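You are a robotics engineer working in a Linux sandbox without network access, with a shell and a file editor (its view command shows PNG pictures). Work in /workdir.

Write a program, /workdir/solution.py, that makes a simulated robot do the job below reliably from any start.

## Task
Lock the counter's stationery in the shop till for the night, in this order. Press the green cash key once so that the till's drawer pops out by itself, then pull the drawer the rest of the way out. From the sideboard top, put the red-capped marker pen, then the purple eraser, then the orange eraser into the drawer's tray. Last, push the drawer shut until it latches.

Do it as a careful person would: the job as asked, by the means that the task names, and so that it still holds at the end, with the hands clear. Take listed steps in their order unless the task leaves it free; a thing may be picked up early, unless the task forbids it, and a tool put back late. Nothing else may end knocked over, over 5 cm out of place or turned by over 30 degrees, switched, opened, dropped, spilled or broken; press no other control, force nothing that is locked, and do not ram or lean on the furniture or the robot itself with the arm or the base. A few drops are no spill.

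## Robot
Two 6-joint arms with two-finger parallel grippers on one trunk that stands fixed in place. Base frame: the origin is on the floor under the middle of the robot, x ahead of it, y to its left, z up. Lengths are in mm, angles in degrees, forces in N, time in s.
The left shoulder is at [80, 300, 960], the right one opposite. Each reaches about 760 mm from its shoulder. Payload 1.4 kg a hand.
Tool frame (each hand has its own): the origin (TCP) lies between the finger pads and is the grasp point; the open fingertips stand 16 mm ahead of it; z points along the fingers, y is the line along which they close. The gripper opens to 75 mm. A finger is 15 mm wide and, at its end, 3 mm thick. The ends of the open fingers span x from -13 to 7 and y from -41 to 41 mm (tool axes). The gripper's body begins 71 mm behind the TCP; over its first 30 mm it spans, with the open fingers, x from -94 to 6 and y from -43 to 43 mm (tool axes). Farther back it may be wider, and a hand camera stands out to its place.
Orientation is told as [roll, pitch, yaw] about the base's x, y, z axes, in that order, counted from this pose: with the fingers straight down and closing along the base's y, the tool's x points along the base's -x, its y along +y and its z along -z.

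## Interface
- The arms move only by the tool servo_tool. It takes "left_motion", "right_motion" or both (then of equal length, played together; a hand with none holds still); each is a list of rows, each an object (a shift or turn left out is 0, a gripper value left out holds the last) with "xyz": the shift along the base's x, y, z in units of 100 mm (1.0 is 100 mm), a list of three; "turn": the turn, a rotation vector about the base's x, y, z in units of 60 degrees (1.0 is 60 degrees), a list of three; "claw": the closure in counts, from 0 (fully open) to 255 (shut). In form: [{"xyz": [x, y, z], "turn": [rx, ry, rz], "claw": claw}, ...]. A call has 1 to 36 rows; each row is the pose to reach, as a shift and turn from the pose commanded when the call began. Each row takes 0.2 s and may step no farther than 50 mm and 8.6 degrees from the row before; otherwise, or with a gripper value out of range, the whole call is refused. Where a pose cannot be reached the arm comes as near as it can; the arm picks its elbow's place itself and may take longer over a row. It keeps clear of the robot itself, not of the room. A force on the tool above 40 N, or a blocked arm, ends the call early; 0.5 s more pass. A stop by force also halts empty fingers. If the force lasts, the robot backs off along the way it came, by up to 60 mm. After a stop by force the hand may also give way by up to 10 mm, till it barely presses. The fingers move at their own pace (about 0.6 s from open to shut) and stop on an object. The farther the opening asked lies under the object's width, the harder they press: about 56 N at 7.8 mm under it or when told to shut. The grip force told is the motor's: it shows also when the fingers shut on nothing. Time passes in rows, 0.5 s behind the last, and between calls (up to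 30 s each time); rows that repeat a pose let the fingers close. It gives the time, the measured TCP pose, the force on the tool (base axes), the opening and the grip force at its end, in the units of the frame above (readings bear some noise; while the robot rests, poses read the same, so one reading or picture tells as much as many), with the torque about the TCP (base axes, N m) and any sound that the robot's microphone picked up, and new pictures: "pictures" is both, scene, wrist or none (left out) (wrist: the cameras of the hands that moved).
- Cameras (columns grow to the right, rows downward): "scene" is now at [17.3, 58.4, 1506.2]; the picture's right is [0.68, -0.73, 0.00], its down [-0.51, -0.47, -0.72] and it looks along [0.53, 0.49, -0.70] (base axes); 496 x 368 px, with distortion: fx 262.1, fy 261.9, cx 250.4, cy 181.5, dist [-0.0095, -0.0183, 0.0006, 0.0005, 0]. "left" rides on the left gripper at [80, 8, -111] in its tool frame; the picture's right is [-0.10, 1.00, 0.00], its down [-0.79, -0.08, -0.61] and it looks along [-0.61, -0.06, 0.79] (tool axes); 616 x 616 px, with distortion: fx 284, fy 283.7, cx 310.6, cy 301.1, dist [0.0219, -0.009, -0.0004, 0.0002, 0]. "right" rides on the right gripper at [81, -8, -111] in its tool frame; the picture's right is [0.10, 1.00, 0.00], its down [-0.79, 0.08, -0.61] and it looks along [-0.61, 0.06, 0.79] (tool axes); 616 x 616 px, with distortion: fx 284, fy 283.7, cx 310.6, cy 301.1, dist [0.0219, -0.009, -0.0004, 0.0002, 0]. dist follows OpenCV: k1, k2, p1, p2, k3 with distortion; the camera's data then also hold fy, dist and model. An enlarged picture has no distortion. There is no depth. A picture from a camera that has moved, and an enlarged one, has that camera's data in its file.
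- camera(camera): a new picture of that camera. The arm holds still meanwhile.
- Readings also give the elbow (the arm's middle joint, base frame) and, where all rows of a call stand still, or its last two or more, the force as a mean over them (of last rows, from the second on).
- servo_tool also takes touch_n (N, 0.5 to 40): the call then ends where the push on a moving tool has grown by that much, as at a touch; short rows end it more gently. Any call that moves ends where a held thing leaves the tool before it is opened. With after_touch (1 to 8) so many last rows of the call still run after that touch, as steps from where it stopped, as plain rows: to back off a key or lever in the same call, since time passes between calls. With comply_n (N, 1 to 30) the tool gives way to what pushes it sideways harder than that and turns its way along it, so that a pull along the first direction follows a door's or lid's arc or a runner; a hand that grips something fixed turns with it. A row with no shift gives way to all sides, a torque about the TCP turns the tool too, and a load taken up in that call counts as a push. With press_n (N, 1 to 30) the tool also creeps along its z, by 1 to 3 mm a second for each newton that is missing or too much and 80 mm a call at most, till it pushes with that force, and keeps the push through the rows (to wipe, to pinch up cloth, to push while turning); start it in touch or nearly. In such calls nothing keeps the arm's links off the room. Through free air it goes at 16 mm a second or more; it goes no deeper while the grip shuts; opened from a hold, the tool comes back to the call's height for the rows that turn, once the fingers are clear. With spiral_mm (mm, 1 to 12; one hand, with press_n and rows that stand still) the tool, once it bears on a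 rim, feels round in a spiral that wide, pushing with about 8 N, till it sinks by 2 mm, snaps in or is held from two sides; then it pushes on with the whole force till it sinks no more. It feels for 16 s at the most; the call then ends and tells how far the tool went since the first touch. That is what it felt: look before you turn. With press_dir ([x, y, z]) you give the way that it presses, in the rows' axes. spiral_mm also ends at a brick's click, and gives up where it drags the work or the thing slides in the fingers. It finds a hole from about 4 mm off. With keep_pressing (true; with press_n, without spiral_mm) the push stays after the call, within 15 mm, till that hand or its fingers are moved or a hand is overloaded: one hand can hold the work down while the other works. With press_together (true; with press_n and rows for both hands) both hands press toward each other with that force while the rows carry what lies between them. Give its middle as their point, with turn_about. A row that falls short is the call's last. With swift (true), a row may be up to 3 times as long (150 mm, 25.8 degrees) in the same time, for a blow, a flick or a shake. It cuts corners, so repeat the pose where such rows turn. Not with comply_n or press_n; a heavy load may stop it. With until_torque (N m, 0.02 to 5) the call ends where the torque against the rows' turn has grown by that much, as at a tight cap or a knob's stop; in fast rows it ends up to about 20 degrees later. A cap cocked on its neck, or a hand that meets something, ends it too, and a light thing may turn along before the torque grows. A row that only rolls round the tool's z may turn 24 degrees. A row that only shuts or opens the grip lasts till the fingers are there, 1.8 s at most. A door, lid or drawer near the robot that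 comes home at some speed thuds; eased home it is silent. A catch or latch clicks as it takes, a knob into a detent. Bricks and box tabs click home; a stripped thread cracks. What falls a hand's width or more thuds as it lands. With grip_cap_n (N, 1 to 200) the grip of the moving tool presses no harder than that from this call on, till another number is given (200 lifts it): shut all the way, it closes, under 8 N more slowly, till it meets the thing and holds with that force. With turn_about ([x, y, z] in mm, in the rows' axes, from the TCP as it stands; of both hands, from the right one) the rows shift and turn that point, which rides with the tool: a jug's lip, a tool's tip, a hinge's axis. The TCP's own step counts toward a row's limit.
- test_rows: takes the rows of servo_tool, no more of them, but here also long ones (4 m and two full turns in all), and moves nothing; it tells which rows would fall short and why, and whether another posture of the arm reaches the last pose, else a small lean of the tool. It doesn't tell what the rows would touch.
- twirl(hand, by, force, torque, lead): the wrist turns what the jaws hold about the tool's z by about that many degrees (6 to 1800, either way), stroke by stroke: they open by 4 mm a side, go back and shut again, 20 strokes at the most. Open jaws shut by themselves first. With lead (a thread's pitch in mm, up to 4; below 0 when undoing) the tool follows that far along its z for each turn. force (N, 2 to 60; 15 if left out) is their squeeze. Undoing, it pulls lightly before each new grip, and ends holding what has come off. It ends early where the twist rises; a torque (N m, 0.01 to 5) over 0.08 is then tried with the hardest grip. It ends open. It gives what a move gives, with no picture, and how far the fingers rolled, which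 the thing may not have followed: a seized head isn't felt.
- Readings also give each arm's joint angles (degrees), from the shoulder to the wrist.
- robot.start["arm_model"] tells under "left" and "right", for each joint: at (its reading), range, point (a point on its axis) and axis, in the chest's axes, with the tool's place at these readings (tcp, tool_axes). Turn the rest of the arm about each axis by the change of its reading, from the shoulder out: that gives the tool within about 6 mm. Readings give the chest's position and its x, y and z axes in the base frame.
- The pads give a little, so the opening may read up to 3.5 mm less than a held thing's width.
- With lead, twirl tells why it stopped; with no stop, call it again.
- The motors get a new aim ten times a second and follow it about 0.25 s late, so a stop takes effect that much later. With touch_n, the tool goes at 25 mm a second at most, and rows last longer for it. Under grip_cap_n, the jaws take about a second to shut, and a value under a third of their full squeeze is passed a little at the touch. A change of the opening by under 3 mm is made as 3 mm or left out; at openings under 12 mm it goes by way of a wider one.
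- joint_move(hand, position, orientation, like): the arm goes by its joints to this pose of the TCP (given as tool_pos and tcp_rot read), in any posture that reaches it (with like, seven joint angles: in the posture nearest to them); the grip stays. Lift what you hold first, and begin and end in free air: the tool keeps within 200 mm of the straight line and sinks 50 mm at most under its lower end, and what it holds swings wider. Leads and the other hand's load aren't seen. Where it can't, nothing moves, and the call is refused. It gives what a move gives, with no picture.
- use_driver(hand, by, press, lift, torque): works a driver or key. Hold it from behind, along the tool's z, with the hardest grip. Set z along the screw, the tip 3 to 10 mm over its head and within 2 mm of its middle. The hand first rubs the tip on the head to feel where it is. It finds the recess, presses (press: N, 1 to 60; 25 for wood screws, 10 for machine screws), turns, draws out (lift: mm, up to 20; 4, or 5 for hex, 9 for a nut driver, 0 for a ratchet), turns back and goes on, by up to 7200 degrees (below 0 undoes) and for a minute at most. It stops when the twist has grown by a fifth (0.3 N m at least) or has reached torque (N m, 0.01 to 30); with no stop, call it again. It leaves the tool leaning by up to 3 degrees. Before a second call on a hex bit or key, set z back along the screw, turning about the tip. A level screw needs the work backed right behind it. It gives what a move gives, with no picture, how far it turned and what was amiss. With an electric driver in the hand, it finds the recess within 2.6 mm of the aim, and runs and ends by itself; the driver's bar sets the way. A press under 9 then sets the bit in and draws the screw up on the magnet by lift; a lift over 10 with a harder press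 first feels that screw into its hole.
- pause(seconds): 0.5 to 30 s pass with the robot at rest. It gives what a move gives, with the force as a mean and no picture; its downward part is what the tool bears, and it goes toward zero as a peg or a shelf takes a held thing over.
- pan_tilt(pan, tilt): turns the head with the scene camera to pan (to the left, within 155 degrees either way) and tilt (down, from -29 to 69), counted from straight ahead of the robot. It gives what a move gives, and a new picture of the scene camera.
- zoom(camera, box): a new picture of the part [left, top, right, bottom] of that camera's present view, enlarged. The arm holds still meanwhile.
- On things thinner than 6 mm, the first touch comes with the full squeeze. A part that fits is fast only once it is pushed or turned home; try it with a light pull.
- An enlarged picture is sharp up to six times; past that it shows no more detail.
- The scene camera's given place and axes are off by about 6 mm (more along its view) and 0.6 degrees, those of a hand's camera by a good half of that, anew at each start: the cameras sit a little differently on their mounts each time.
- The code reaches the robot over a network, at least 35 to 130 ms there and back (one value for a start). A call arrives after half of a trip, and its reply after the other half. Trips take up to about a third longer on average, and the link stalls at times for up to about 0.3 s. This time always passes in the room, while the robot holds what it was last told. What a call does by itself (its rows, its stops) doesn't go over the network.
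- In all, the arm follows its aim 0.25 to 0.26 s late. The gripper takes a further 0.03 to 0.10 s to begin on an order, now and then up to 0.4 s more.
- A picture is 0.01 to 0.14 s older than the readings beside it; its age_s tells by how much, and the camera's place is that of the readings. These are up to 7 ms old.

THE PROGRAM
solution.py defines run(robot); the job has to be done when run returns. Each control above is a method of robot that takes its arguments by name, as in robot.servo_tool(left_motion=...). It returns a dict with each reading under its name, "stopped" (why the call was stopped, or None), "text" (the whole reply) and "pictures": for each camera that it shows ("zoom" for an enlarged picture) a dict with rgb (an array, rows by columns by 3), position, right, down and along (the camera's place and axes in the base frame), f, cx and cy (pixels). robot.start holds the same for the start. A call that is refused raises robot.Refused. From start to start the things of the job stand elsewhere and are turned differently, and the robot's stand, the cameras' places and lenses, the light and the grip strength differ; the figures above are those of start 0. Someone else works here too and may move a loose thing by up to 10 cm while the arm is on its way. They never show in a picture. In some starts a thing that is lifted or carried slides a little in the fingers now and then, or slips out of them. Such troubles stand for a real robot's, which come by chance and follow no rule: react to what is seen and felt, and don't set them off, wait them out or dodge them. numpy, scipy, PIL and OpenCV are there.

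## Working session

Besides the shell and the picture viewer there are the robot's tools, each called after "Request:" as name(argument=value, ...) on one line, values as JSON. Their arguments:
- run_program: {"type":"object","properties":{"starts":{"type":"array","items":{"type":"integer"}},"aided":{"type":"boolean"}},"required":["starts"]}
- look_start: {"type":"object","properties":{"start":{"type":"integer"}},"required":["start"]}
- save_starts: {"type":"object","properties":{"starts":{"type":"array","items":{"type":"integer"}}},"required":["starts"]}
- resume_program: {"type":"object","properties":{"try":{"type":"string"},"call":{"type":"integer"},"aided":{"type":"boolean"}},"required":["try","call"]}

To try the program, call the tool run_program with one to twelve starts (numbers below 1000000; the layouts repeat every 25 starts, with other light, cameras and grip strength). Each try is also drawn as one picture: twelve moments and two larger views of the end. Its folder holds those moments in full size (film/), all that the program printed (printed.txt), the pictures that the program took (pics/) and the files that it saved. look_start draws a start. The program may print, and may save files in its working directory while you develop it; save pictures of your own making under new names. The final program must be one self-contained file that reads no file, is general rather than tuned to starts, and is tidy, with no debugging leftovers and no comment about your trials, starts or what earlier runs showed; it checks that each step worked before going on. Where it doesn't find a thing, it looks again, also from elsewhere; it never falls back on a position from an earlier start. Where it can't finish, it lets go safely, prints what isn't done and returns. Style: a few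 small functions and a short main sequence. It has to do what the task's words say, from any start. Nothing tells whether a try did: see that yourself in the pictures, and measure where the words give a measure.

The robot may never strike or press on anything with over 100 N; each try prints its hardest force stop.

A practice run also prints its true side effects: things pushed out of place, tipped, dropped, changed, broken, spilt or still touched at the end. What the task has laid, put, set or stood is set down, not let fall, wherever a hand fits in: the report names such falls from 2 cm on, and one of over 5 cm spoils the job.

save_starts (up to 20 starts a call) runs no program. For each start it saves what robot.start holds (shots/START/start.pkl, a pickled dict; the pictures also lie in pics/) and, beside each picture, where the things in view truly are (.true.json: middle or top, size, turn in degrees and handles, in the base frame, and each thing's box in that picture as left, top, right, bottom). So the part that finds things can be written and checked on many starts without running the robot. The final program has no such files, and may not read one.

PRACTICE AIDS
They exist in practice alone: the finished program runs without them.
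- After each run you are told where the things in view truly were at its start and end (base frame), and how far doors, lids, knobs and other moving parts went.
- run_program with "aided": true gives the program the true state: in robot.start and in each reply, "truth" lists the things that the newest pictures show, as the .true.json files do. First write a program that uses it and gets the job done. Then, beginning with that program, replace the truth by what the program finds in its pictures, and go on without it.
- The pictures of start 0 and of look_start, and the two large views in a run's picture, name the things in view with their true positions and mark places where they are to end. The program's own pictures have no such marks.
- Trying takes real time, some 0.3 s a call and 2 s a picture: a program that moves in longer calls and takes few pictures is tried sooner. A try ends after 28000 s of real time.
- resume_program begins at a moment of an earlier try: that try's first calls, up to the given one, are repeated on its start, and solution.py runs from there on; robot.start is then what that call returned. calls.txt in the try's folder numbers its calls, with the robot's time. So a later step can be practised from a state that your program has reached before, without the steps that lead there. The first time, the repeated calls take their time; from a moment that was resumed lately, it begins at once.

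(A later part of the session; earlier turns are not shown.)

View /workdir/tmp/scenes0.png

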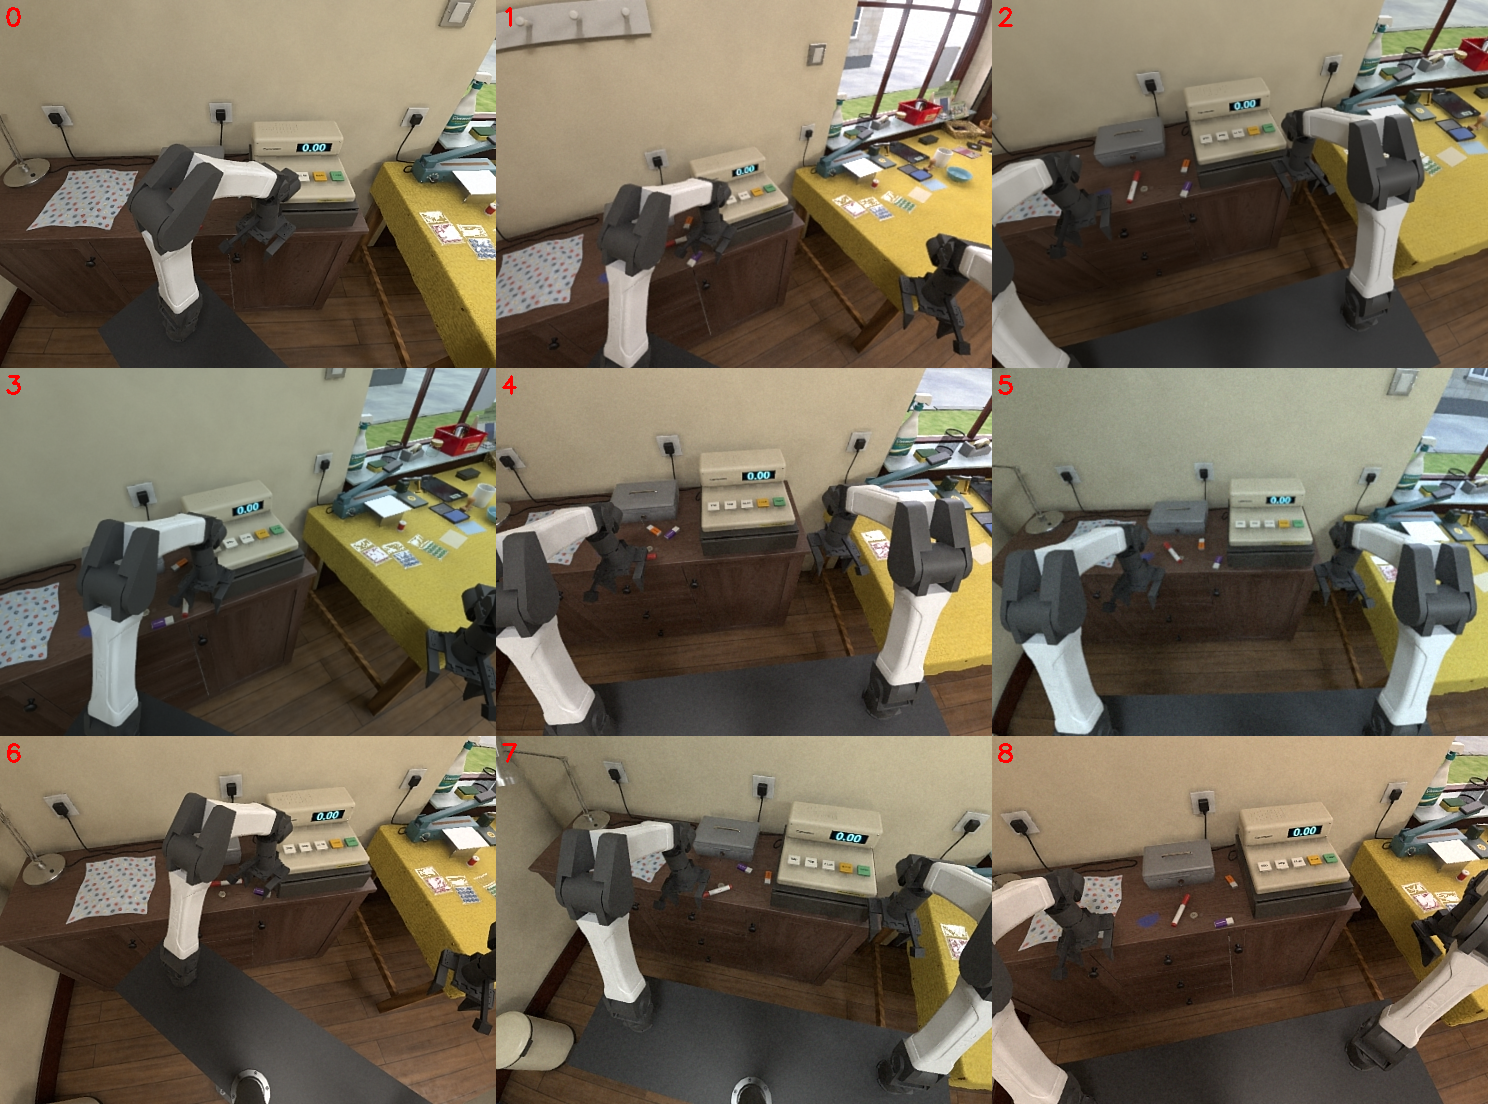

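View /workdir/tmp/scenes1.png

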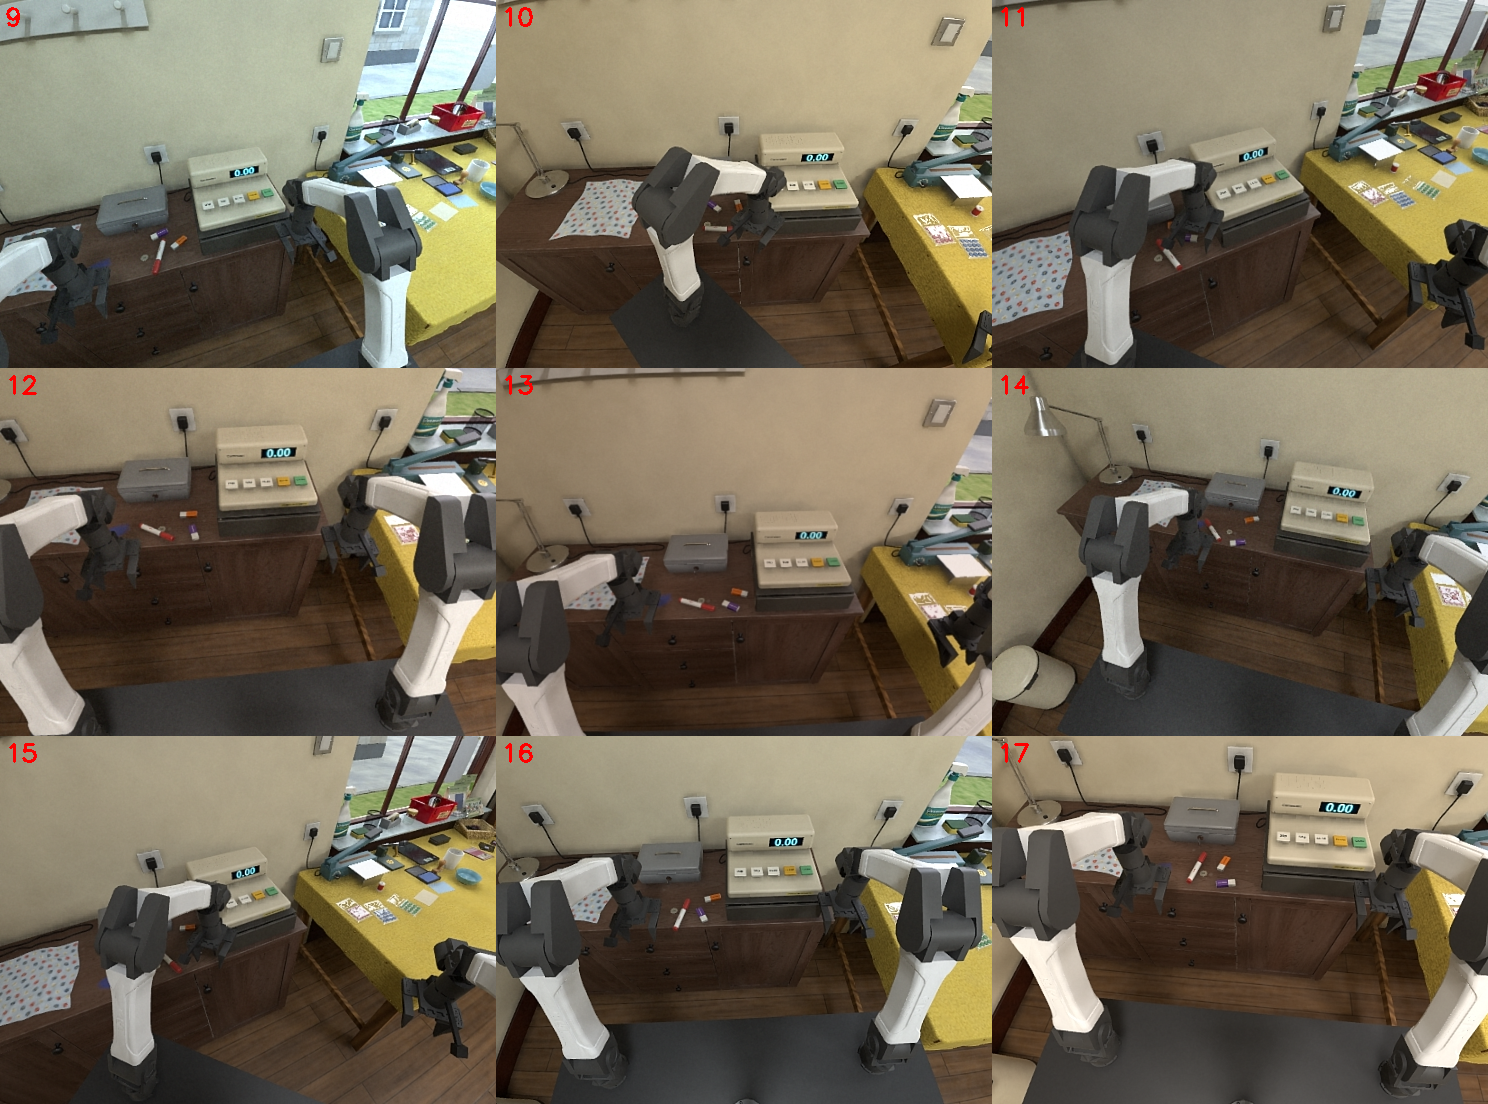

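View /workdir/tmp/scenes2.png

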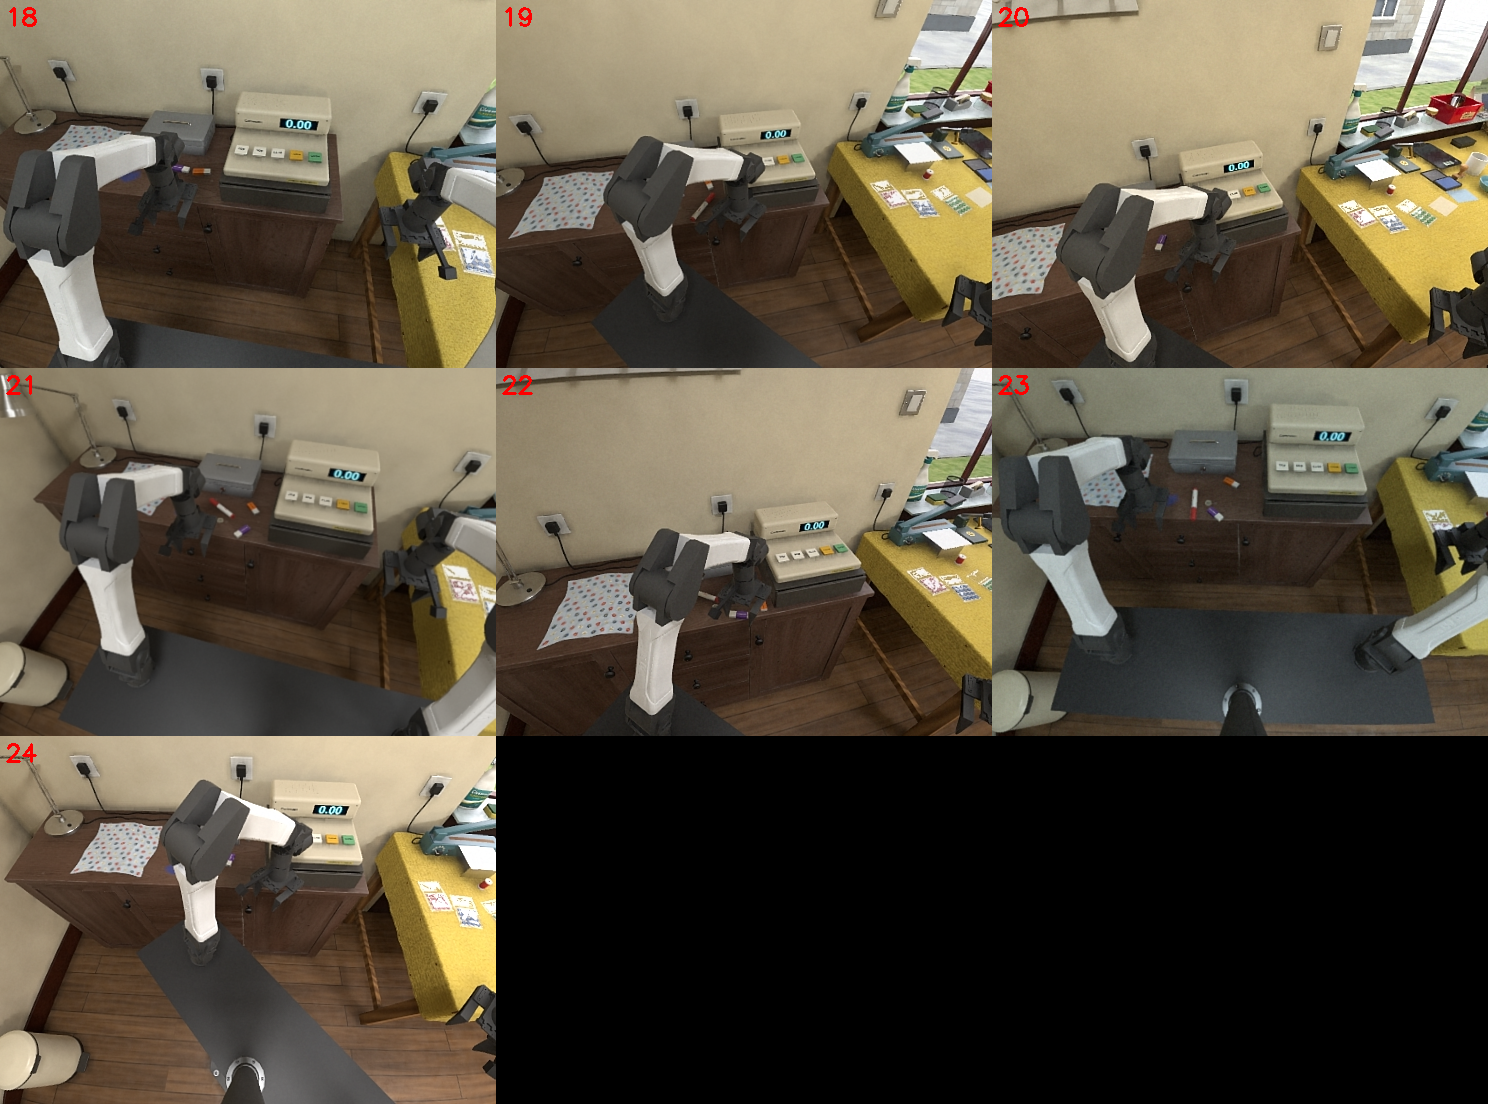

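```bash
cd /workdir; cat > solution.py <<'EOF'
import numpy as np
def proj(p, P):
    d = np.array(P, float) - p['position']
    return np.array([p['cx'] + p['f'] * d @ p['right'] / (d @ p['along']), p['cy'] + p['f'] * d @ p['down'] / (d @ p['along'])])
def run(robot):
    s = robot.start
    print(s['truth'])
    r = robot.pan_tilt(pan=0, tilt=50)
    p = r['pictures']['scene']
    for P, h in (([640, -120, 880], 65), ([540, -220, 860], 30), ([560, 150, 810], 45), ([400, 300, 950], 70), ([400, -300, 950], 70)):
        c = proj(p, P)
        r = robot.zoom(camera='scene', box=[int(c[0] - h), int(c[1] - h), int(c[0] + h), int(c[1] + h)])
        print(r['text'])
        print({k: (v if k != 'rgb' else v.shape) for k, v in r['pictures']['zoom'].items()})
    r = robot.test_rows(left_motion=[{'xyz': [3, 0, 0]}, {'xyz': [3, 0, 0], 'turn': [0, -1, 0]}])
    print(r)
    r = robot.servo_tool(left_motion=[{'xyz': [0, 0, .3], 'claw': 255}, {'xyz': [0, 0, .6]}, {'xyz': [0, 0, .9]}, {'xyz': [0, 0, .9]}], pictures='both')
    print({k: v for k, v in r.items() if k != 'pictures'})
EOF
```

```text
(no output)
```

Request:
run_program(starts=[16], aided=true)

```text
start 16: the program ran to its end; ended at 3 s after 8 calls; force stops 0; side effects: none; picture: runs/003_start16/film.png
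truly, at the start (base frame, mm): cash till key middle [610.0, -232.0, 934.0], slid to -0.0 (shut 0.0, open 4.0); till drawer middle [626.0, -120.0, 832.0], slid to 0.0 (shut 0.0, open 150.0); marker pen middle [538.0, 206.0, 809.0], turned -15.0 degrees; till coin tray top [567.0, -120.0, 816.0], turned -90.0 degrees; eraser middle [533.0, 136.0, 806.0], turned -155.0 degrees; eraser middle [610.0, 99.0, 806.0], turned 104.0 degrees; coin middle [560.0, 240.0, 801.0], turned -90.0 degrees; clear till key middle [610.0, -176.0, 934.0], slid to -0.0 (shut 0.0, open 4.0); one pound fifty till key middle [610.0, -120.0, 934.0], slid to -0.0 (shut 0.0, open 4.0); fifty pence till key middle [610.0, -64.0, 934.0], slid to -0.0 (shut 0.0, open 4.0); top sideboard drawer middle [632.0, 360.0, 630.0], slid to 0.0 (shut 0.0, open 308.0); bag of carded red buttons middle [520.0, -625.0, 765.0], turned -86.0 degrees; twenty pence till key middle [610.0, -8.0, 934.0], slid to -0.0 (shut 0.0, open 4.0); shop till middle [680.0, -120.0, 902.0], turned -90.0 degrees; cash box lid middle [778.0, 270.0, 876.0], turned to -0.0 degrees (shut 0.0, open 105.0); cash box middle [780.0, 270.0, 826.0], turned -90.0 degrees
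truly, at the end (base frame, mm): cash till key middle [610.0, -232.0, 934.0], slid to -0.0 (shut 0.0, open 4.0); till drawer middle [626.0, -120.0, 832.0], slid to 0.0 (shut 0.0, open 150.0); marker pen middle [538.0, 206.0, 809.0], turned -15.0 degrees; eraser middle [533.0, 136.0, 806.0], turned -155.0 degrees; eraser middle [610.0, 99.0, 806.0], turned 104.0 degrees; coin middle [560.0, 240.0, 801.0], turned -90.0 degrees; clear till key middle [610.0, -176.0, 934.0], slid to -0.0 (shut 0.0, open 4.0); one pound fifty till key middle [610.0, -120.0, 934.0], slid to -0.0 (shut 0.0, open 4.0); fifty pence till key middle [610.0, -64.0, 934.0], slid to -0.0 (shut 0.0, open 4.0); bag of carded red buttons middle [520.0, -625.0, 765.0], turned -86.0 degrees; twenty pence till key middle [610.0, -8.0, 934.0], slid to -0.0 (shut 0.0, open 4.0); shop till middle [680.0, -120.0, 902.0], turned -90.0 degrees; cash box lid middle [778.0, 270.0, 876.0], turned to -0.0 degrees (shut 0.0, open 105.0); cash box middle [780.0, 270.0, 826.0], turned -90.0 degrees; top sideboard drawer middle [632.0, 360.0, 630.0], slid to 0.0 (shut 0.0, open 308.0)
truly, parts that move: cash till key slides from 0 (shut) to 4 (open) mm: -0 at the start, -0 to -0 on the way, -0 at the end; till drawer slides from 0 (shut) to 150 (open) mm: 0 at the start, 0 to 0 on the way, 0 at the end; clear till key slides from 0 (shut) to 4 (open) mm: -0 at the start, -0 to -0 on the way, -0 at the end; one pound fifty till key slides from 0 (shut) to 4 (open) mm: -0 at the start, -0 to -0 on the way, -0 at the end; fifty pence till key slides from 0 (shut) to 4 (open) mm: -0 at the start, -0 to -0 on the way, -0 at the end; top sideboard drawer slides from 0 (shut) to 308 (open) mm: 0 at the start, 0 to 0 on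 the way, 0 at the end; twenty pence till key slides from 0 (shut) to 4 (open) mm: -0 at the start, -0 to -0 on the way, -0 at the end; cash box lid turns from 0 (shut) to 105 (open) degrees: -0 at the start, -0 to -0 on the way, -0 at the end
truth': [{'name': 'cash till key', 'centre': [610.0, -232.0, 934.0], 'handles': [[610.0, -232.0, 938.0]], 'moves': 'slides', 'axis': [0.0, 0.0, -1.0], 'now': -0.0, 'shut_open': [0.0, 4.0]}, {'name': 'till drawer', 'centre': [626.0, -120.0, 832.0], 'handles': [[499.0, -120.0, 850.0]], 'moves': 'slides', 'axis': [-1.0, 0.0, 0.0], 'now': 0.0, 'shut_open': [0.0, 150.0]}, {'name': 'marker pen', 'centre': [538.0, 206.0, 809.0], 'size': [135.0, 20.0, 18.0], 'yaw': -15.0, 'tilt': 0, 'foot_top_z': [800.0, 818.0]}, {'name': 'eraser', 'centre': [533.0, 136.0, 806.0], 'size': [62.0, 22.0, 12.0], 'yaw': -155.0, 'tilt': 0, 'foot_top_z': [800.0, 812.0]}, {'name': 'eraser', 'centre': [610.0, 99.0, 806.0], 'size': [62.0, 22.0, 12.0], 'yaw': 104.0, 'tilt': 0, 'foot_top_z': [800.0, 812.0]}, {'name': 'coin', 'centre': [560.0, 240.0, 801.0], 'size': [24.0, 24.0, 2.0], 'yaw': -90.0, 'tilt': 0, 'foot_top_z': [800.0, 802.0]}, {'name': 'clear till key', 'centre': [610.0, -176.0, 934.0], 'handles': [[610.0, -176.0, 938.0]], 'moves': 'slides', 'axis': [0.0, 0.0, -1.0], 'now': -0.0, 'shut_open': [0.0, 4.0]}, {'name': 'one pound fifty till key', 'centre': [610.0, -120.0, 934.0], 'handles': [[610.0, -120.0, 938.0]], 'moves': 'slides', 'axis': [0.0, 0.0, -1.0], 'now': -0.0, 'shut_open': [0.0, 4.0]}, {'name': 'fifty pence till key', 'centre': [610.0, -64.0, 934.0], 'handles': [[610.0, -64.0, 938.0]], 'moves': 'slides', 'axis': [0.0, 0.0, -1.0], 'now': -0.0, 'shut_open': [0.0, 4.0]}, {'name': 'bag of carded red buttons', 'centre': [520.0, -625.0, 765.0], 'size': [90.0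, 140.0, 10.0], 'yaw': -86.0, 'tilt': 0, 'foot_top_z': [760.0, 770.0]}, {'name': 'twenty pence till key', 'centre': [610.0, -8.0, 934.0], 'handles': [[610.0, -8.0, 938.0]], 'moves': 'slides', 'axis': [0.0, 0.0, -1.0], 'now': -0.0, 'shut_open': [0.0, 4.0]}, {'name': 'shop till', 'centre': [680.0, -120.0, 902.0], 'size': [330.0, 340.0, 205.0], 'yaw': -90.0, 'tilt': 0, 'foot_top_z': [800.0, 1005.0]}, {'name': 'cash box lid', 'centre': [778.0, 270.0, 876.0], 'handles': [[693.0, 270.0, 860.0]], 'moves': 'turns', 'axis': [0.0, 1.0, 0.0], 'pivot': [866.0, 270.0, 854.0], 'now': -0.0, 'shut_open': [0.0, 105.0]}, {'name': 'cash box', 'centre': [780.0, 270.0, 826.0], 'size': [250.0, 168.0, 53.0], 'yaw': -90.0, 'tilt': 0, 'foot_top_z': [800.0, 853.0]}, {'name': 'top sideboard drawer', 'centre': [632.0, 360.0, 630.0], 'handles': [[476.0, 360.0, 660.0]], 'moves': 'slides', 'axis': [-1.0, 0.0, 0.0], 'now': 0.0, 'shut_open': [0.0, 308.0]}]}
```

```bash
cd /workdir; ls -R runs/003_start16; cat runs/003_start16/calls.txt; tail -n +2 runs/003_start16/printed.txt | cut -c1-900 | head -80
```

```text
runs/003_start16:
calls.txt
film
film.png
pics
printed.txt
solution.py

runs/003_start16/film:
00_0s.png
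01_0s.png
02_1s.png
03_1s.png
04_1s.png
05_1s.png
06_3s.png
07_3s.png
08_3s.png
09_3s.png
10_3s.png
11_3s.png

runs/003_start16/pics:
000_left.json
000_left.png
000_right.json
000_right.png
000_scene.json
000_scene.png
001_scene.json
001_scene.png
002_zoom.json
002_zoom.png
003_zoom.json
003_zoom.png
004_zoom.json
004_zoom.png
005_zoom.json
005_zoom.png
006_zoom.json
006_zoom.png
008_left.json
008_left.png
008_scene.json
008_scene.png
1 1.1 s pan_tilt
2 1.2 s zoom
3 1.3 s zoom
4 1.4 s zoom
5 1.4 s zoom
6 1.6 s zoom
7 1.6 s test_rows
8 3.0 s servo_tool
2.82 times; it has an f, cx and cy of its own
{'position': array([ 3.4800e+01, -1.0000e-01,  1.4976e+03]), 'right': array([-7.e-04, -1.e+00,  0.e+00]), 'down': array([-7.665e-01,  5.000e-04, -6.422e-01]), 'along': array([ 6.422e-01, -4.000e-04, -7.665e-01]), 'f': 670.8, 'cx': 155.4, 'cy': 239.9, 'age_s': 0.025, 'rgb': (369, 496, 3)}
6.14 times; it has an f, cx and cy of its own
{'position': array([ 3.4800e+01, -1.0000e-01,  1.4976e+03]), 'right': array([-7.e-04, -1.e+00,  0.e+00]), 'down': array([-7.665e-01,  5.000e-04, -6.422e-01]), 'along': array([ 6.422e-01, -4.000e-04, -7.665e-01]), 'f': 1458.0, 'cx': -143.2, 'cy': 150.7, 'age_s': 0.048, 'rgb': (369, 496, 3)}
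4.09 times; it has an f, cx and cy of its own
{'position': array([ 3.4800e+01, -1.0000e-01,  1.4976e+03]), 'right': array([-7.e-04, -1.e+00,  0.e+00]), 'down': array([-7.665e-01,  5.000e-04, -6.422e-01]), 'along': array([ 6.422e-01, -4.000e-04, -7.665e-01]), 'f': 970.5, 'cx': 417.5, 'cy': 141.4, 'age_s': 0.027, 'rgb': (369, 496, 3)}
2.59 times; it has an f, cx and cy of its own
{'position': array([ 3.4800e+01, -1.0000e-01,  1.4976e+03]), 'right': array([-7.e-04, -1.e+00,  0.e+00]), 'down': array([-7.665e-01,  5.000e-04, -6.422e-01]), 'along': array([ 6.422e-01, -4.000e-04, -7.665e-01]), 'f': 614.5, 'cx': 535.3, 'cy': 117.1, 'age_s': 0.03, 'rgb': (369, 496, 3)}
2.59 times; it has an f, cx and cy of its own
{'position': array([ 3.4800e+01, -1.0000e-01,  1.4976e+03]), 'right': array([-7.e-04, -1.e+00,  0.e+00]), 'down': array([-7.665e-01,  5.000e-04, -6.422e-01]), 'along': array([ 6.422e-01, -4.000e-04, -7.665e-01]), 'f': 615.7, 'cx': -37.3, 'cy': 117.1, 'age_s': 0.04, 'rgb': (369, 496, 3)}
{'stopped': None, 'text': 'left hand would fall short: row 1, 2 (row 1: joint 4 at its end (1 is at the shoulder); short by 175.0 mm and 0.0 degrees; another posture of the arm reaches the last pose)', 'left hand would fall short': 'row 1, 2 (row 1: joint 4 at its end (1 is at the shoulder); short by 175.0 mm and 0.0 degrees; another posture of the arm reaches the last pose)', 'truth': [{'name': 'cash till key', 'centre': [610.0, -232.0, 934.0], 'handles': [[610.0, -232.0, 938.0]], 'moves': 'slides', 'axis': [0.0, 0.0, -1.0], 'now': -0.0, 'shut_open': [0.0, 4.0]}, {'name': 'till drawer', 'centre': [626.0, -120.0, 832.0], 'handles': [[499.0, -120.0, 850.0]], 'moves': 'slides', 'axis': [-1.0, 0.0, 0.0], 'now': 0.0, 'shut_open': [0.0, 150.0]}, {'name': 'marker pen', 'centre': [538.0, 206.0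, 809.0], 'size': [135.0, 20.0, 18.0], 'yaw': -15.0, 'tilt': 0, 'foot_top_z': [800.0, 818.0]}, {'name':
{'stopped': None, 'text': "t: 3.0\nleft_tool_pos: [397.6, 298.4, 967.4]\nleft_tcp_rot: [-0.3, 0.4, -0.4]\nleft_ft_force: [3.2, 0.0, -1.7]\nleft_torque: [-0.05, -0.07, 0.0]\nleft_gripper_width: 0.0\nleft_grasp_force: 35.1\nleft_joint angles: [0.1, 24.9, 0.0, 77.0, 78.5, 89.7, -0.3]\nleft_elbow: [191.0, 299.9, 1199.2]\nright_tool_pos: [397.0, -302.7, 883.9]\nright_tcp_rot: [-0.2, 0.0, 0.0]\nright_ft_force: [0.4, -1.0, -0.4]\nright_torque: [-0.03, -0.03, 0.02]\nright_gripper_width: 75.0\nright_grasp_force: 0.0\nright_joint angles: [-0.3, 26.8, 0.0, 93.4, 59.7, 90.2, -0.3]\nright_elbow: [199.0, -300.9, 1196.0]\nleft joints allow a turn about the tool's z of: [120.0, -120.0]\nchest position: [0.1, -0.0, 959.9]\nchest axes: [[1.0, 0.0, 0.0], [0.0, 1.0, 0.0], [0.0, 0.0, 1.0]]\nhead pan, tilt: [0.0, 50.0]", 't': 3.0, 'left_tool_pos': [397.6, 298.4, 967.4], 'left_tcp_rot': [-0.3, 0.4, -0.4], 'lef
```

```bash
cd /workdir; cat > tmp/grid.py <<'EOF'
import sys, cv2, numpy as np
# usage: grid.py out cols scale files...
out, cols, sc = sys.argv[1], int(sys.argv[2]), float(sys.argv[3])
ims=[]
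for f in sys.argv[4:]:
    im=cv2.imread(f); im=cv2.resize(im,None,fx=sc,fy=sc,interpolation=cv2.INTER_AREA if sc<1 else cv2.INTER_CUBIC)
    lab='/'.join(f.split('/')[-3:][::2]) if f.count('/')>=2 else f
    cv2.putText(im,lab,(3,12),0,0.42,(0,255,255),1); ims.append(im)
h=max(i.shape[0] for i in ims); w=max(i.shape[1] for i in ims)
rows=-(-len(ims)//cols)
G=np.zeros((rows*h,cols*w,3),np.uint8)
for k,im in enumerate(ims):
    G[k//cols*h:k//cols*h+im.shape[0],k%cols*w:k%cols*w+im.shape[1]]=im
cv2.imwrite(out,G)
EOF
R=runs/003_start16/pics; python3 tmp/grid.py tmp/a.png 3 1.2 $R/002_zoom.png $R/003_zoom.png $R/004_zoom.png $R/005_zoom.png $R/006_zoom.png $R/008_scene.png
```

```text
(no output)
```

View /workdir/tmp/a.png

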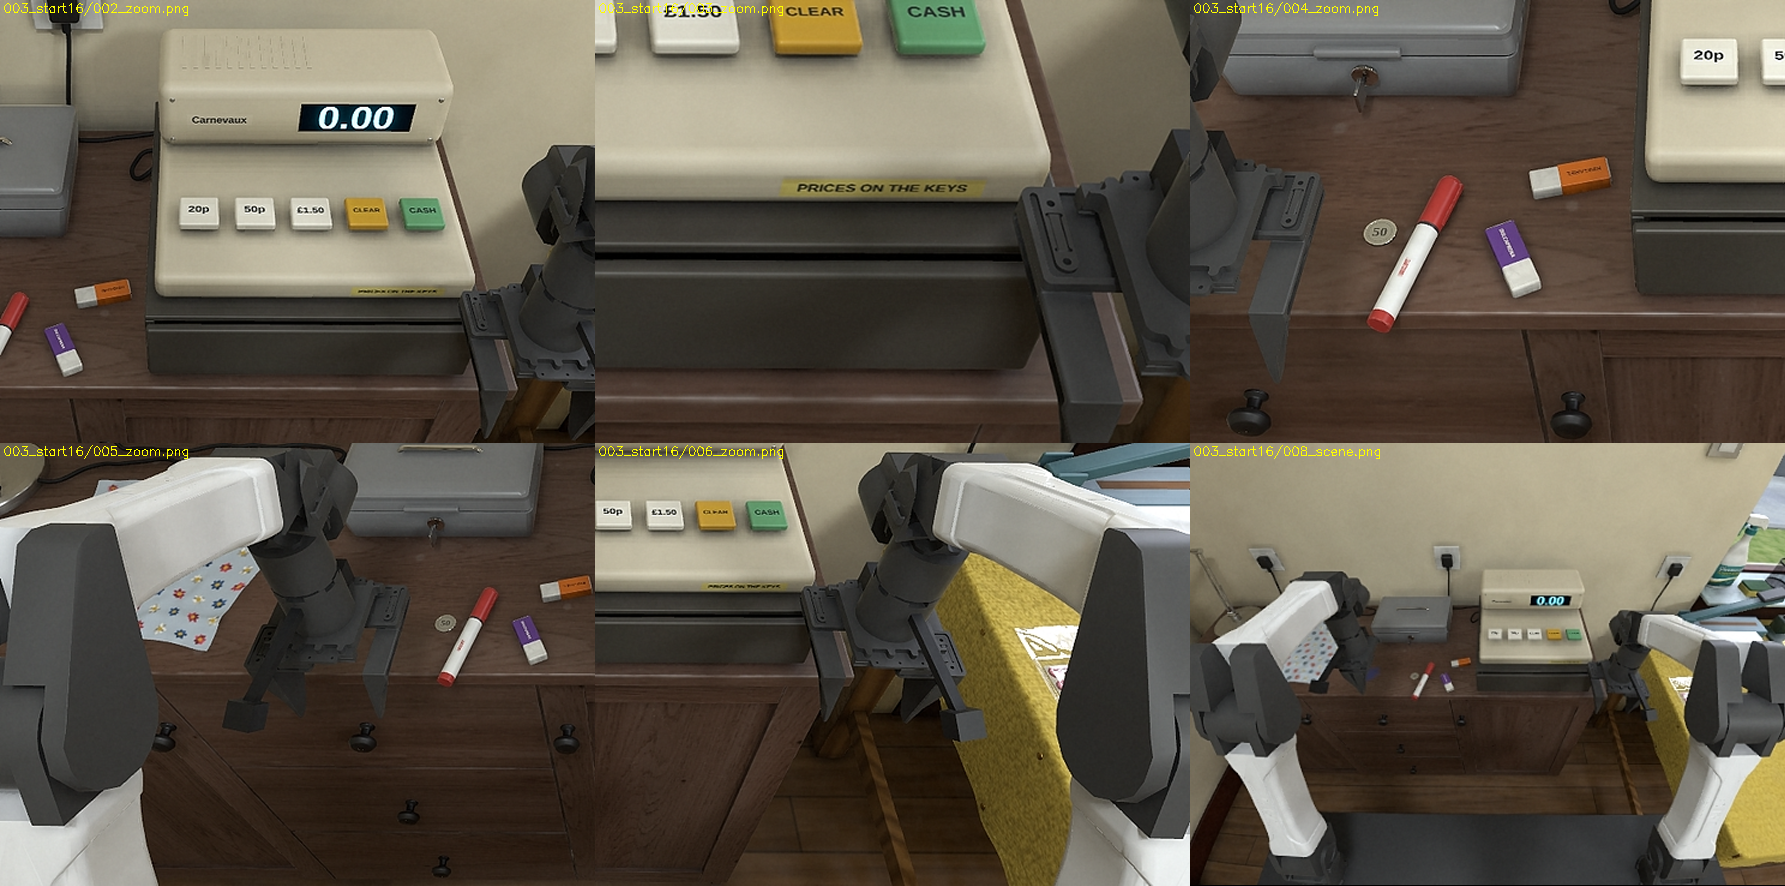

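View /workdir/runs/003_start16/film.png

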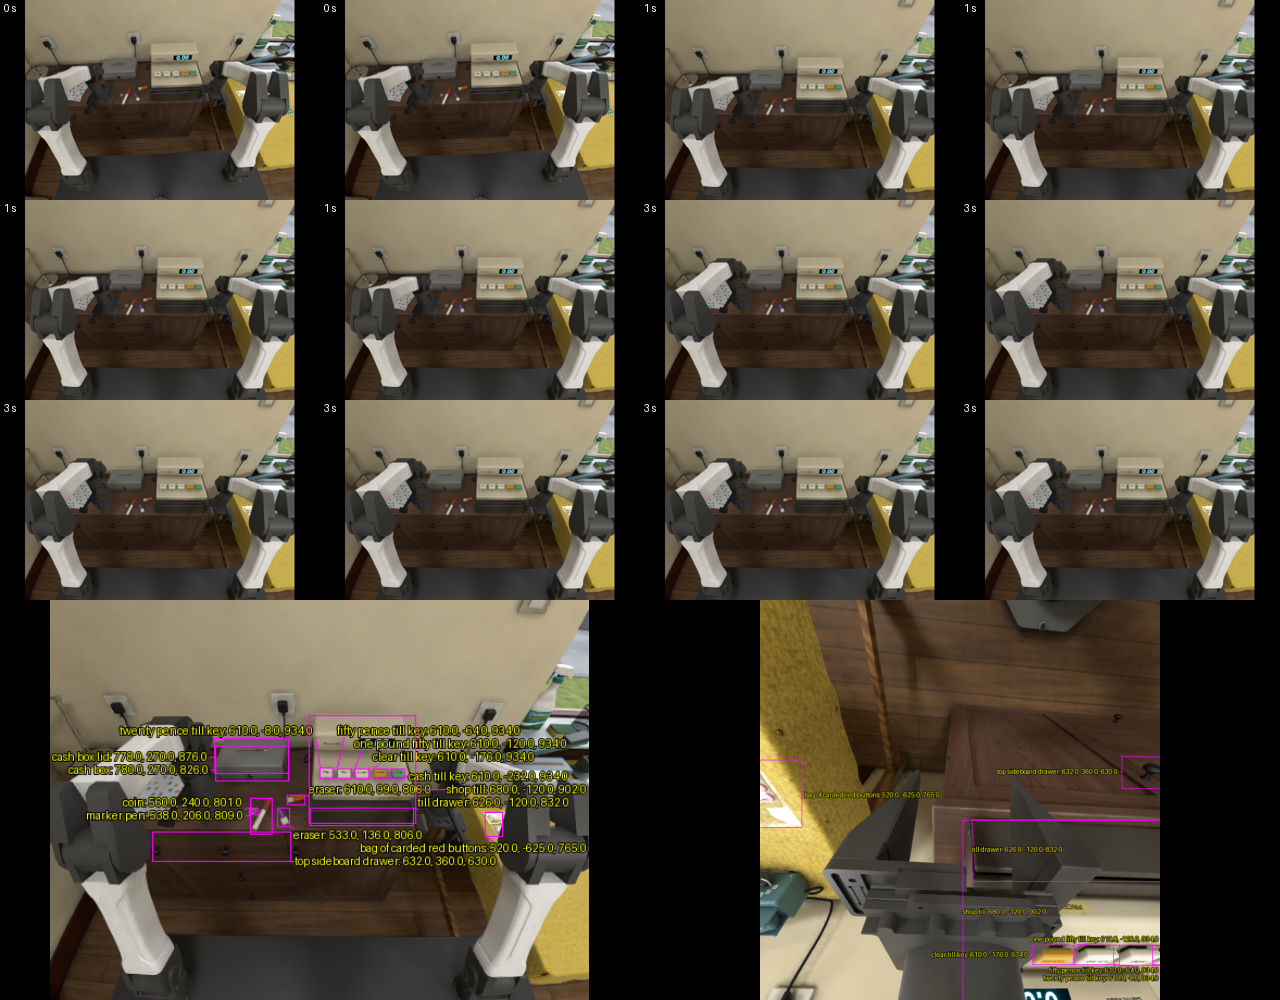

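```bash
cd /workdir; cat > tmp/kin.py <<'EOF'
import numpy as np
from scipy.spatial.transform import Rotation as Rot
DOWN = np.diag([-1.0, 1.0, -1.0])
UPPER, FORE, BEND, WRIST, HAND, CRANK = 264.0, 252.3, 13.76, 73.9, 166.4, 43.9
SIDE = {'left': 1, 'right': -1}
def rot(axis, deg):
    return Rot.from_rotvec(np.radians(deg) * np.array(axis, float)).as_matrix()
X, Y, Z = np.eye(3)
def fk(hand, q):
    """q: heading, shoulder, elbow, pitch, yaw, roll"""
    R = rot(Z, q[0]); p = np.array([60, 300 * SIDE[hand], 960.0]) + 20 * R[:, 0]
    R = R @ rot(Y, q[1]); e = p + UPPER * R[:, 2]
    R = R @ rot(Y, q[2]); w = e + FORE * (R @ rot(Y, -BEND))[:, 2]
    R = R @ rot(Y, q[3]); w6 = w + WRIST * R[:, 2]
    R = R @ rot(X, q[4]) @ rot(Z, q[5])
    return w6 + HAND * R[:, 2] + CRANK * R[:, 0], R
def ik(hand, p, R):
    p = np.asarray(p, float); R = np.asarray(R)
    z, x = R[..., 2], R[..., 0]
    w = p - HAND * z - CRANK * x - [60, 300 * SIDE[hand], 960]
    h = np.arctan2(w[..., 1], w[..., 0]); c, s = np.cos(h), np.sin(h)
    zr, zt = c * z[..., 0] + s * z[..., 1], -s * z[..., 0] + c * z[..., 1]
    pitch = np.arctan2(zr, z[..., 2]) % (2 * np.pi); yaw = -np.arcsin(np.clip(zt, -1, 1))
    ax = np.stack([np.cos(pitch) * c, np.cos(pitch) * s, -np.sin(pitch)], -1)
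    roll = np.arctan2(-(R[..., 1] * ax).sum(-1), (x * ax).sum(-1))
    r, up = np.hypot(w[..., 0], w[..., 1]) - 20 - WRIST * np.sin(pitch), w[..., 2] - WRIST * np.cos(pitch)
    d = np.hypot(r, up)
    k = (d * d - UPPER ** 2 - FORE ** 2) / (2 * UPPER * FORE)
    el = np.arccos(np.clip(k, -1, 1))
    sh = np.arctan2(r, up) - np.arctan2(FORE * np.sin(el), UPPER + FORE * np.cos(el))
    q = np.degrees(np.stack([h, sh, el, pitch - sh - el, yaw, roll], -1))
    q[..., 2] += BEND; q[..., 3] -= BEND
    return q, UPPER + FORE - d
def pose(r, hand):
    return np.array(r[hand + '_tool_pos']), Rot.from_euler('xyz', r[hand + '_tcp_rot'], degrees=True).as_matrix() @ DOWN
if __name__ == '__main__':
    import pickle
    for s in (0, 8, 13, 23):
        d = pickle.load(open(f'shots/{s}/start.pkl', 'rb'))
        for h in SIDE:
            p, R = pose(d, h); q, m = ik(h, p, R)
            print(s, h, q.round(1), d[h + '_joint angles'], np.abs(fk(h, q)[0] - p).max().round(3), np.abs(fk(h, q)[1] - R).max().round(5), d[h+'_tcp_rot'])
            pc = d['pictures'][h]
            print('    cam', (R.T @ (pc['position'] - p)).round(1), (R.T @ pc['along']).round(3), (R.T @ pc['right']).round(3), pc['f'], pc['cx'], pc['cy'], pc['dist'], pc['rgb'].shape)
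EOF
python3 tmp/kin.py
```

```text
0 left [ -0.2   7.8 118.4  53.7  -0.3   0.3] [0.2, 7.9, 0.0, 118.3, 53.7, 90.3, -0.3] 0.0 0.0 [0.3, -0.1, -0.5]
    cam [  80.     7.9 -111. ] [-0.608 -0.06   0.791] [-0.096  0.995  0.001] 284.0 310.6 301.1 [ 0.0219 -0.009  -0.0004  0.0002  0.    ] (616, 616, 3)
0 right [-0.2 26.8 93.3 59.9 -0.3 -0.3] [-0.2, 26.8, 0.0, 93.3, 59.9, 89.7, -0.3] 0.0 0.0 [0.3, 0.0, 0.1]
    cam [  79.9   -8.6 -110.7] [-0.609  0.06   0.791] [0.099 0.995 0.   ] 284.0 310.6 301.1 [ 0.0219 -0.009  -0.0004  0.0002  0.    ] (616, 616, 3)
8 left [-0.2 26.7 93.2 60.2 -0.4  0.3] [0.2, 26.7, 0.0, 93.1, 60.2, 90.4, -0.3] 0.0 0.0 [0.4, 0.1, -0.5]
    cam [  80.1    7.7 -111.2] [-0.61 -0.06  0.79] [-0.097  0.995  0.001] 284.0 310.6 301.1 [ 0.0219 -0.009  -0.0004  0.0002  0.    ] (616, 616, 3)
8 right [-57.2  25.7  95.5  58.8   0.6 -57.2] [-57.2, 25.7, 0.0, 95.5, 58.8, 90.6, -57.1] 0.0 0.0 [-0.3, 0.5, 0.0]
    cam [  82.8   -8.7 -109.6] [-0.609  0.058  0.791] [0.096 0.995 0.001] 284.0 310.6 301.1 [ 0.0219 -0.009  -0.0004  0.0002  0.    ] (616, 616, 3)
13 left [ 0.  26.6 93.2 59.9  0.   0.3] [0.0, 26.7, 0.0, 93.1, 60.0, 90.0, -0.3] 0.0 0.0 [0.0, -0.3, -0.3]
    cam [  81.3    8.  -110.4] [-0.61  -0.059  0.79 ] [-0.097  0.995 -0.   ] 284.0 310.6 301.1 [ 0.0219 -0.009  -0.0004  0.0002  0.    ] (616, 616, 3)
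13 right [-48.8  27.3  93.   59.4   0.5 -48.7] [-48.8, 27.4, 0.0, 92.9, 59.5, 90.5, -48.7] 0.0 0.0 [-0.5, 0.2, -0.1]
    cam [  79.6   -9.3 -110.7] [-0.61  0.06  0.79] [0.098 0.995 0.   ] 284.0 310.6 301.1 [ 0.0219 -0.009  -0.0004  0.0002  0.    ] (616, 616, 3)
23 left [-0.2 26.7 93.2 59.9 -0.5  0.3] [0.2, 26.7, 0.0, 93.2, 59.9, 90.5, -0.2] 0.0 0.0 [0.5, -0.2, -0.5]
    cam [  80.2    7.7 -111.1] [-0.611 -0.061  0.79 ] [-0.098  0.995  0.001] 284.0 310.6 301.1 [ 0.0219 -0.009  -0.0004  0.0002  0.    ] (616, 616, 3)
23 right [-46.7  27.   92.7  59.8   0.1 -46.5] [-46.6, 27.0, 0.0, 92.6, 59.8, 90.2, -46.5] 0.0 0.0 [-0.5, -0.3, -0.2]
    cam [  80.4   -9.2 -110.6] [-0.61   0.059  0.791] [0.097 0.995 0.   ] 284.0 310.6 301.1 [ 0.0219 -0.009  -0.0004  0.0002  0.    ] (616, 616, 3)
```

```bash
cd /workdir; sed -n '1,/^if __name__/p' tmp/kin.py | head -n -1 > tmp/lib.py; cat >> tmp/lib.py <<'EOF'
def tool_axes(heading, tilt, roll=0):
    return rot(Z, heading) @ rot(Y, -tilt) @ DOWN @ rot(Z, roll)
def proj(p, P):
    d = np.array(P, float) - p['position']
    return np.array([p['cx'] + p['f'] * d @ p['right'] / (d @ p['along']), p['cy'] + p['f'] * d @ p['down'] / (d @ p['along'])])
class Arm:
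    def __init__(s, robot, hand):
        s.robot, s.hand, s.r = robot, hand, robot.start
        s.cp, s.cR = pose(robot.start, hand)
    @property
    def p(s): return pose(s.r, s.hand)[0]
    @property
    def R(s): return pose(s.r, s.hand)[1]
    def play(s, poses, claw=None, tag='', **kw):
        while poses:
            part, poses = poses[:36], poses[36:]
            rows = [{'xyz': list((p - s.cp) / 100), 'turn': list(Rot.from_matrix(R @ s.cR.T).as_rotvec(degrees=True) / 60)} for p, R in part]
            if claw is not None: rows[0]['claw'] = claw
            s.r = s.robot.servo_tool(**{s.hand + '_motion': rows}, **kw)
            s.cp, s.cR = part[-1]
            h = s.hand
            print(tag, 't', s.r['t'], 'cmd', s.cp.round(1), 'err', (s.p - s.cp).round(1), Rot.from_matrix(s.R @ s.cR.T).as_rotvec(degrees=True).round(1), 'F', s.r[h + '_ft_force'], 'w', s.r[h + '_gripper_width'], s.r[h + '_grasp_force'], 'stop', s.r['stopped'],
                  {k: v for k, v in s.r.items() if k not in ('text', 'pictures', 'truth', 'stopped', 't') and not k.startswith(('left_', 'right_', 'chest', 'head', 'left joints', 'right joints'))})
            if s.r['stopped']:
                s.cp, s.cR = s.p, s.R
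                break
        return s.r
    def line(s, p, R=None, step=25, hold=0, **kw):
        R = s.cR if R is None else R
        p = np.array(p, float)
        rv = Rot.from_matrix(R @ s.cR.T).as_rotvec()
        n = int(max(np.linalg.norm(p - s.cp) / step, np.degrees(np.linalg.norm(rv)) / 6)) + 1
        return s.play([(s.cp + (p - s.cp) * t, Rot.from_rotvec(rv * t).as_matrix() @ s.cR) for t in list(np.linspace(0, 1, n + 1)[1:]) + [1] * hold], **kw)
    def swing(s, p, R, **kw):
        q0, q1 = ik(s.hand, s.cp, s.cR)[0], ik(s.hand, p, R)
        print('swing to q', q1[0].round(0), q1[1].round(0)); q1 = q1[0]
        n = int(np.abs(q1 - q0).sum() / 8) + 2
        return s.play([fk(s.hand, q0 + (q1 - q0) * t) for t in np.linspace(0, 1, n + 1)[1:]], **kw)
def true(r, name): return [t for t in r['truth'] if t['name'] == name]
def zoom_at(robot, p, P, h):
    c = proj(p, P)
    return robot.zoom(camera='scene', box=[int(c[0] - h * 4 / 3), int(c[1] - h), int(c[0] + h * 4 / 3), int(c[1] + h)])
EOF
cat tmp/lib.py - > solution.py <<'EOF'
def run(robot):
    key = np.array(true(robot.start, 'cash till key')[0]['handles'][0])
    p = robot.pan_tilt(pan=-10, tilt=50)['pictures']['scene']
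    a = Arm(robot, 'right')
    a.line(a.cp + [0, 0, 100], claw=255)
    R = tool_axes(7, 40)
    tip = key - 16 * R[:, 2]
    a.swing(tip + [0, 0, 70], R, pictures='wrist')
    a.line(tip + [0, 0, 30], pictures='wrist')
    zoom_at(robot, p, key, 31)
    for dz in (20, 15, 10, 5, 0, -5, -10):
        r = a.line(tip + [0, 0, dz], hold=2)
        if any('sound' in k for k in r): break
    print(r['text'])
    zoom_at(robot, p, key, 31)
    a.line(tip + [0, 0, 60], pictures='wrist')
    a.swing(np.array([350, -450, 1000.]), tool_axes(-20, 20))
    r = zoom_at(robot, p, [500, -120, 850], 45)
    print(true(r, 'till drawer'))
    r = zoom_at(robot, p, [480, -220, 850], 25)
EOF
```

```text
(no output)
```

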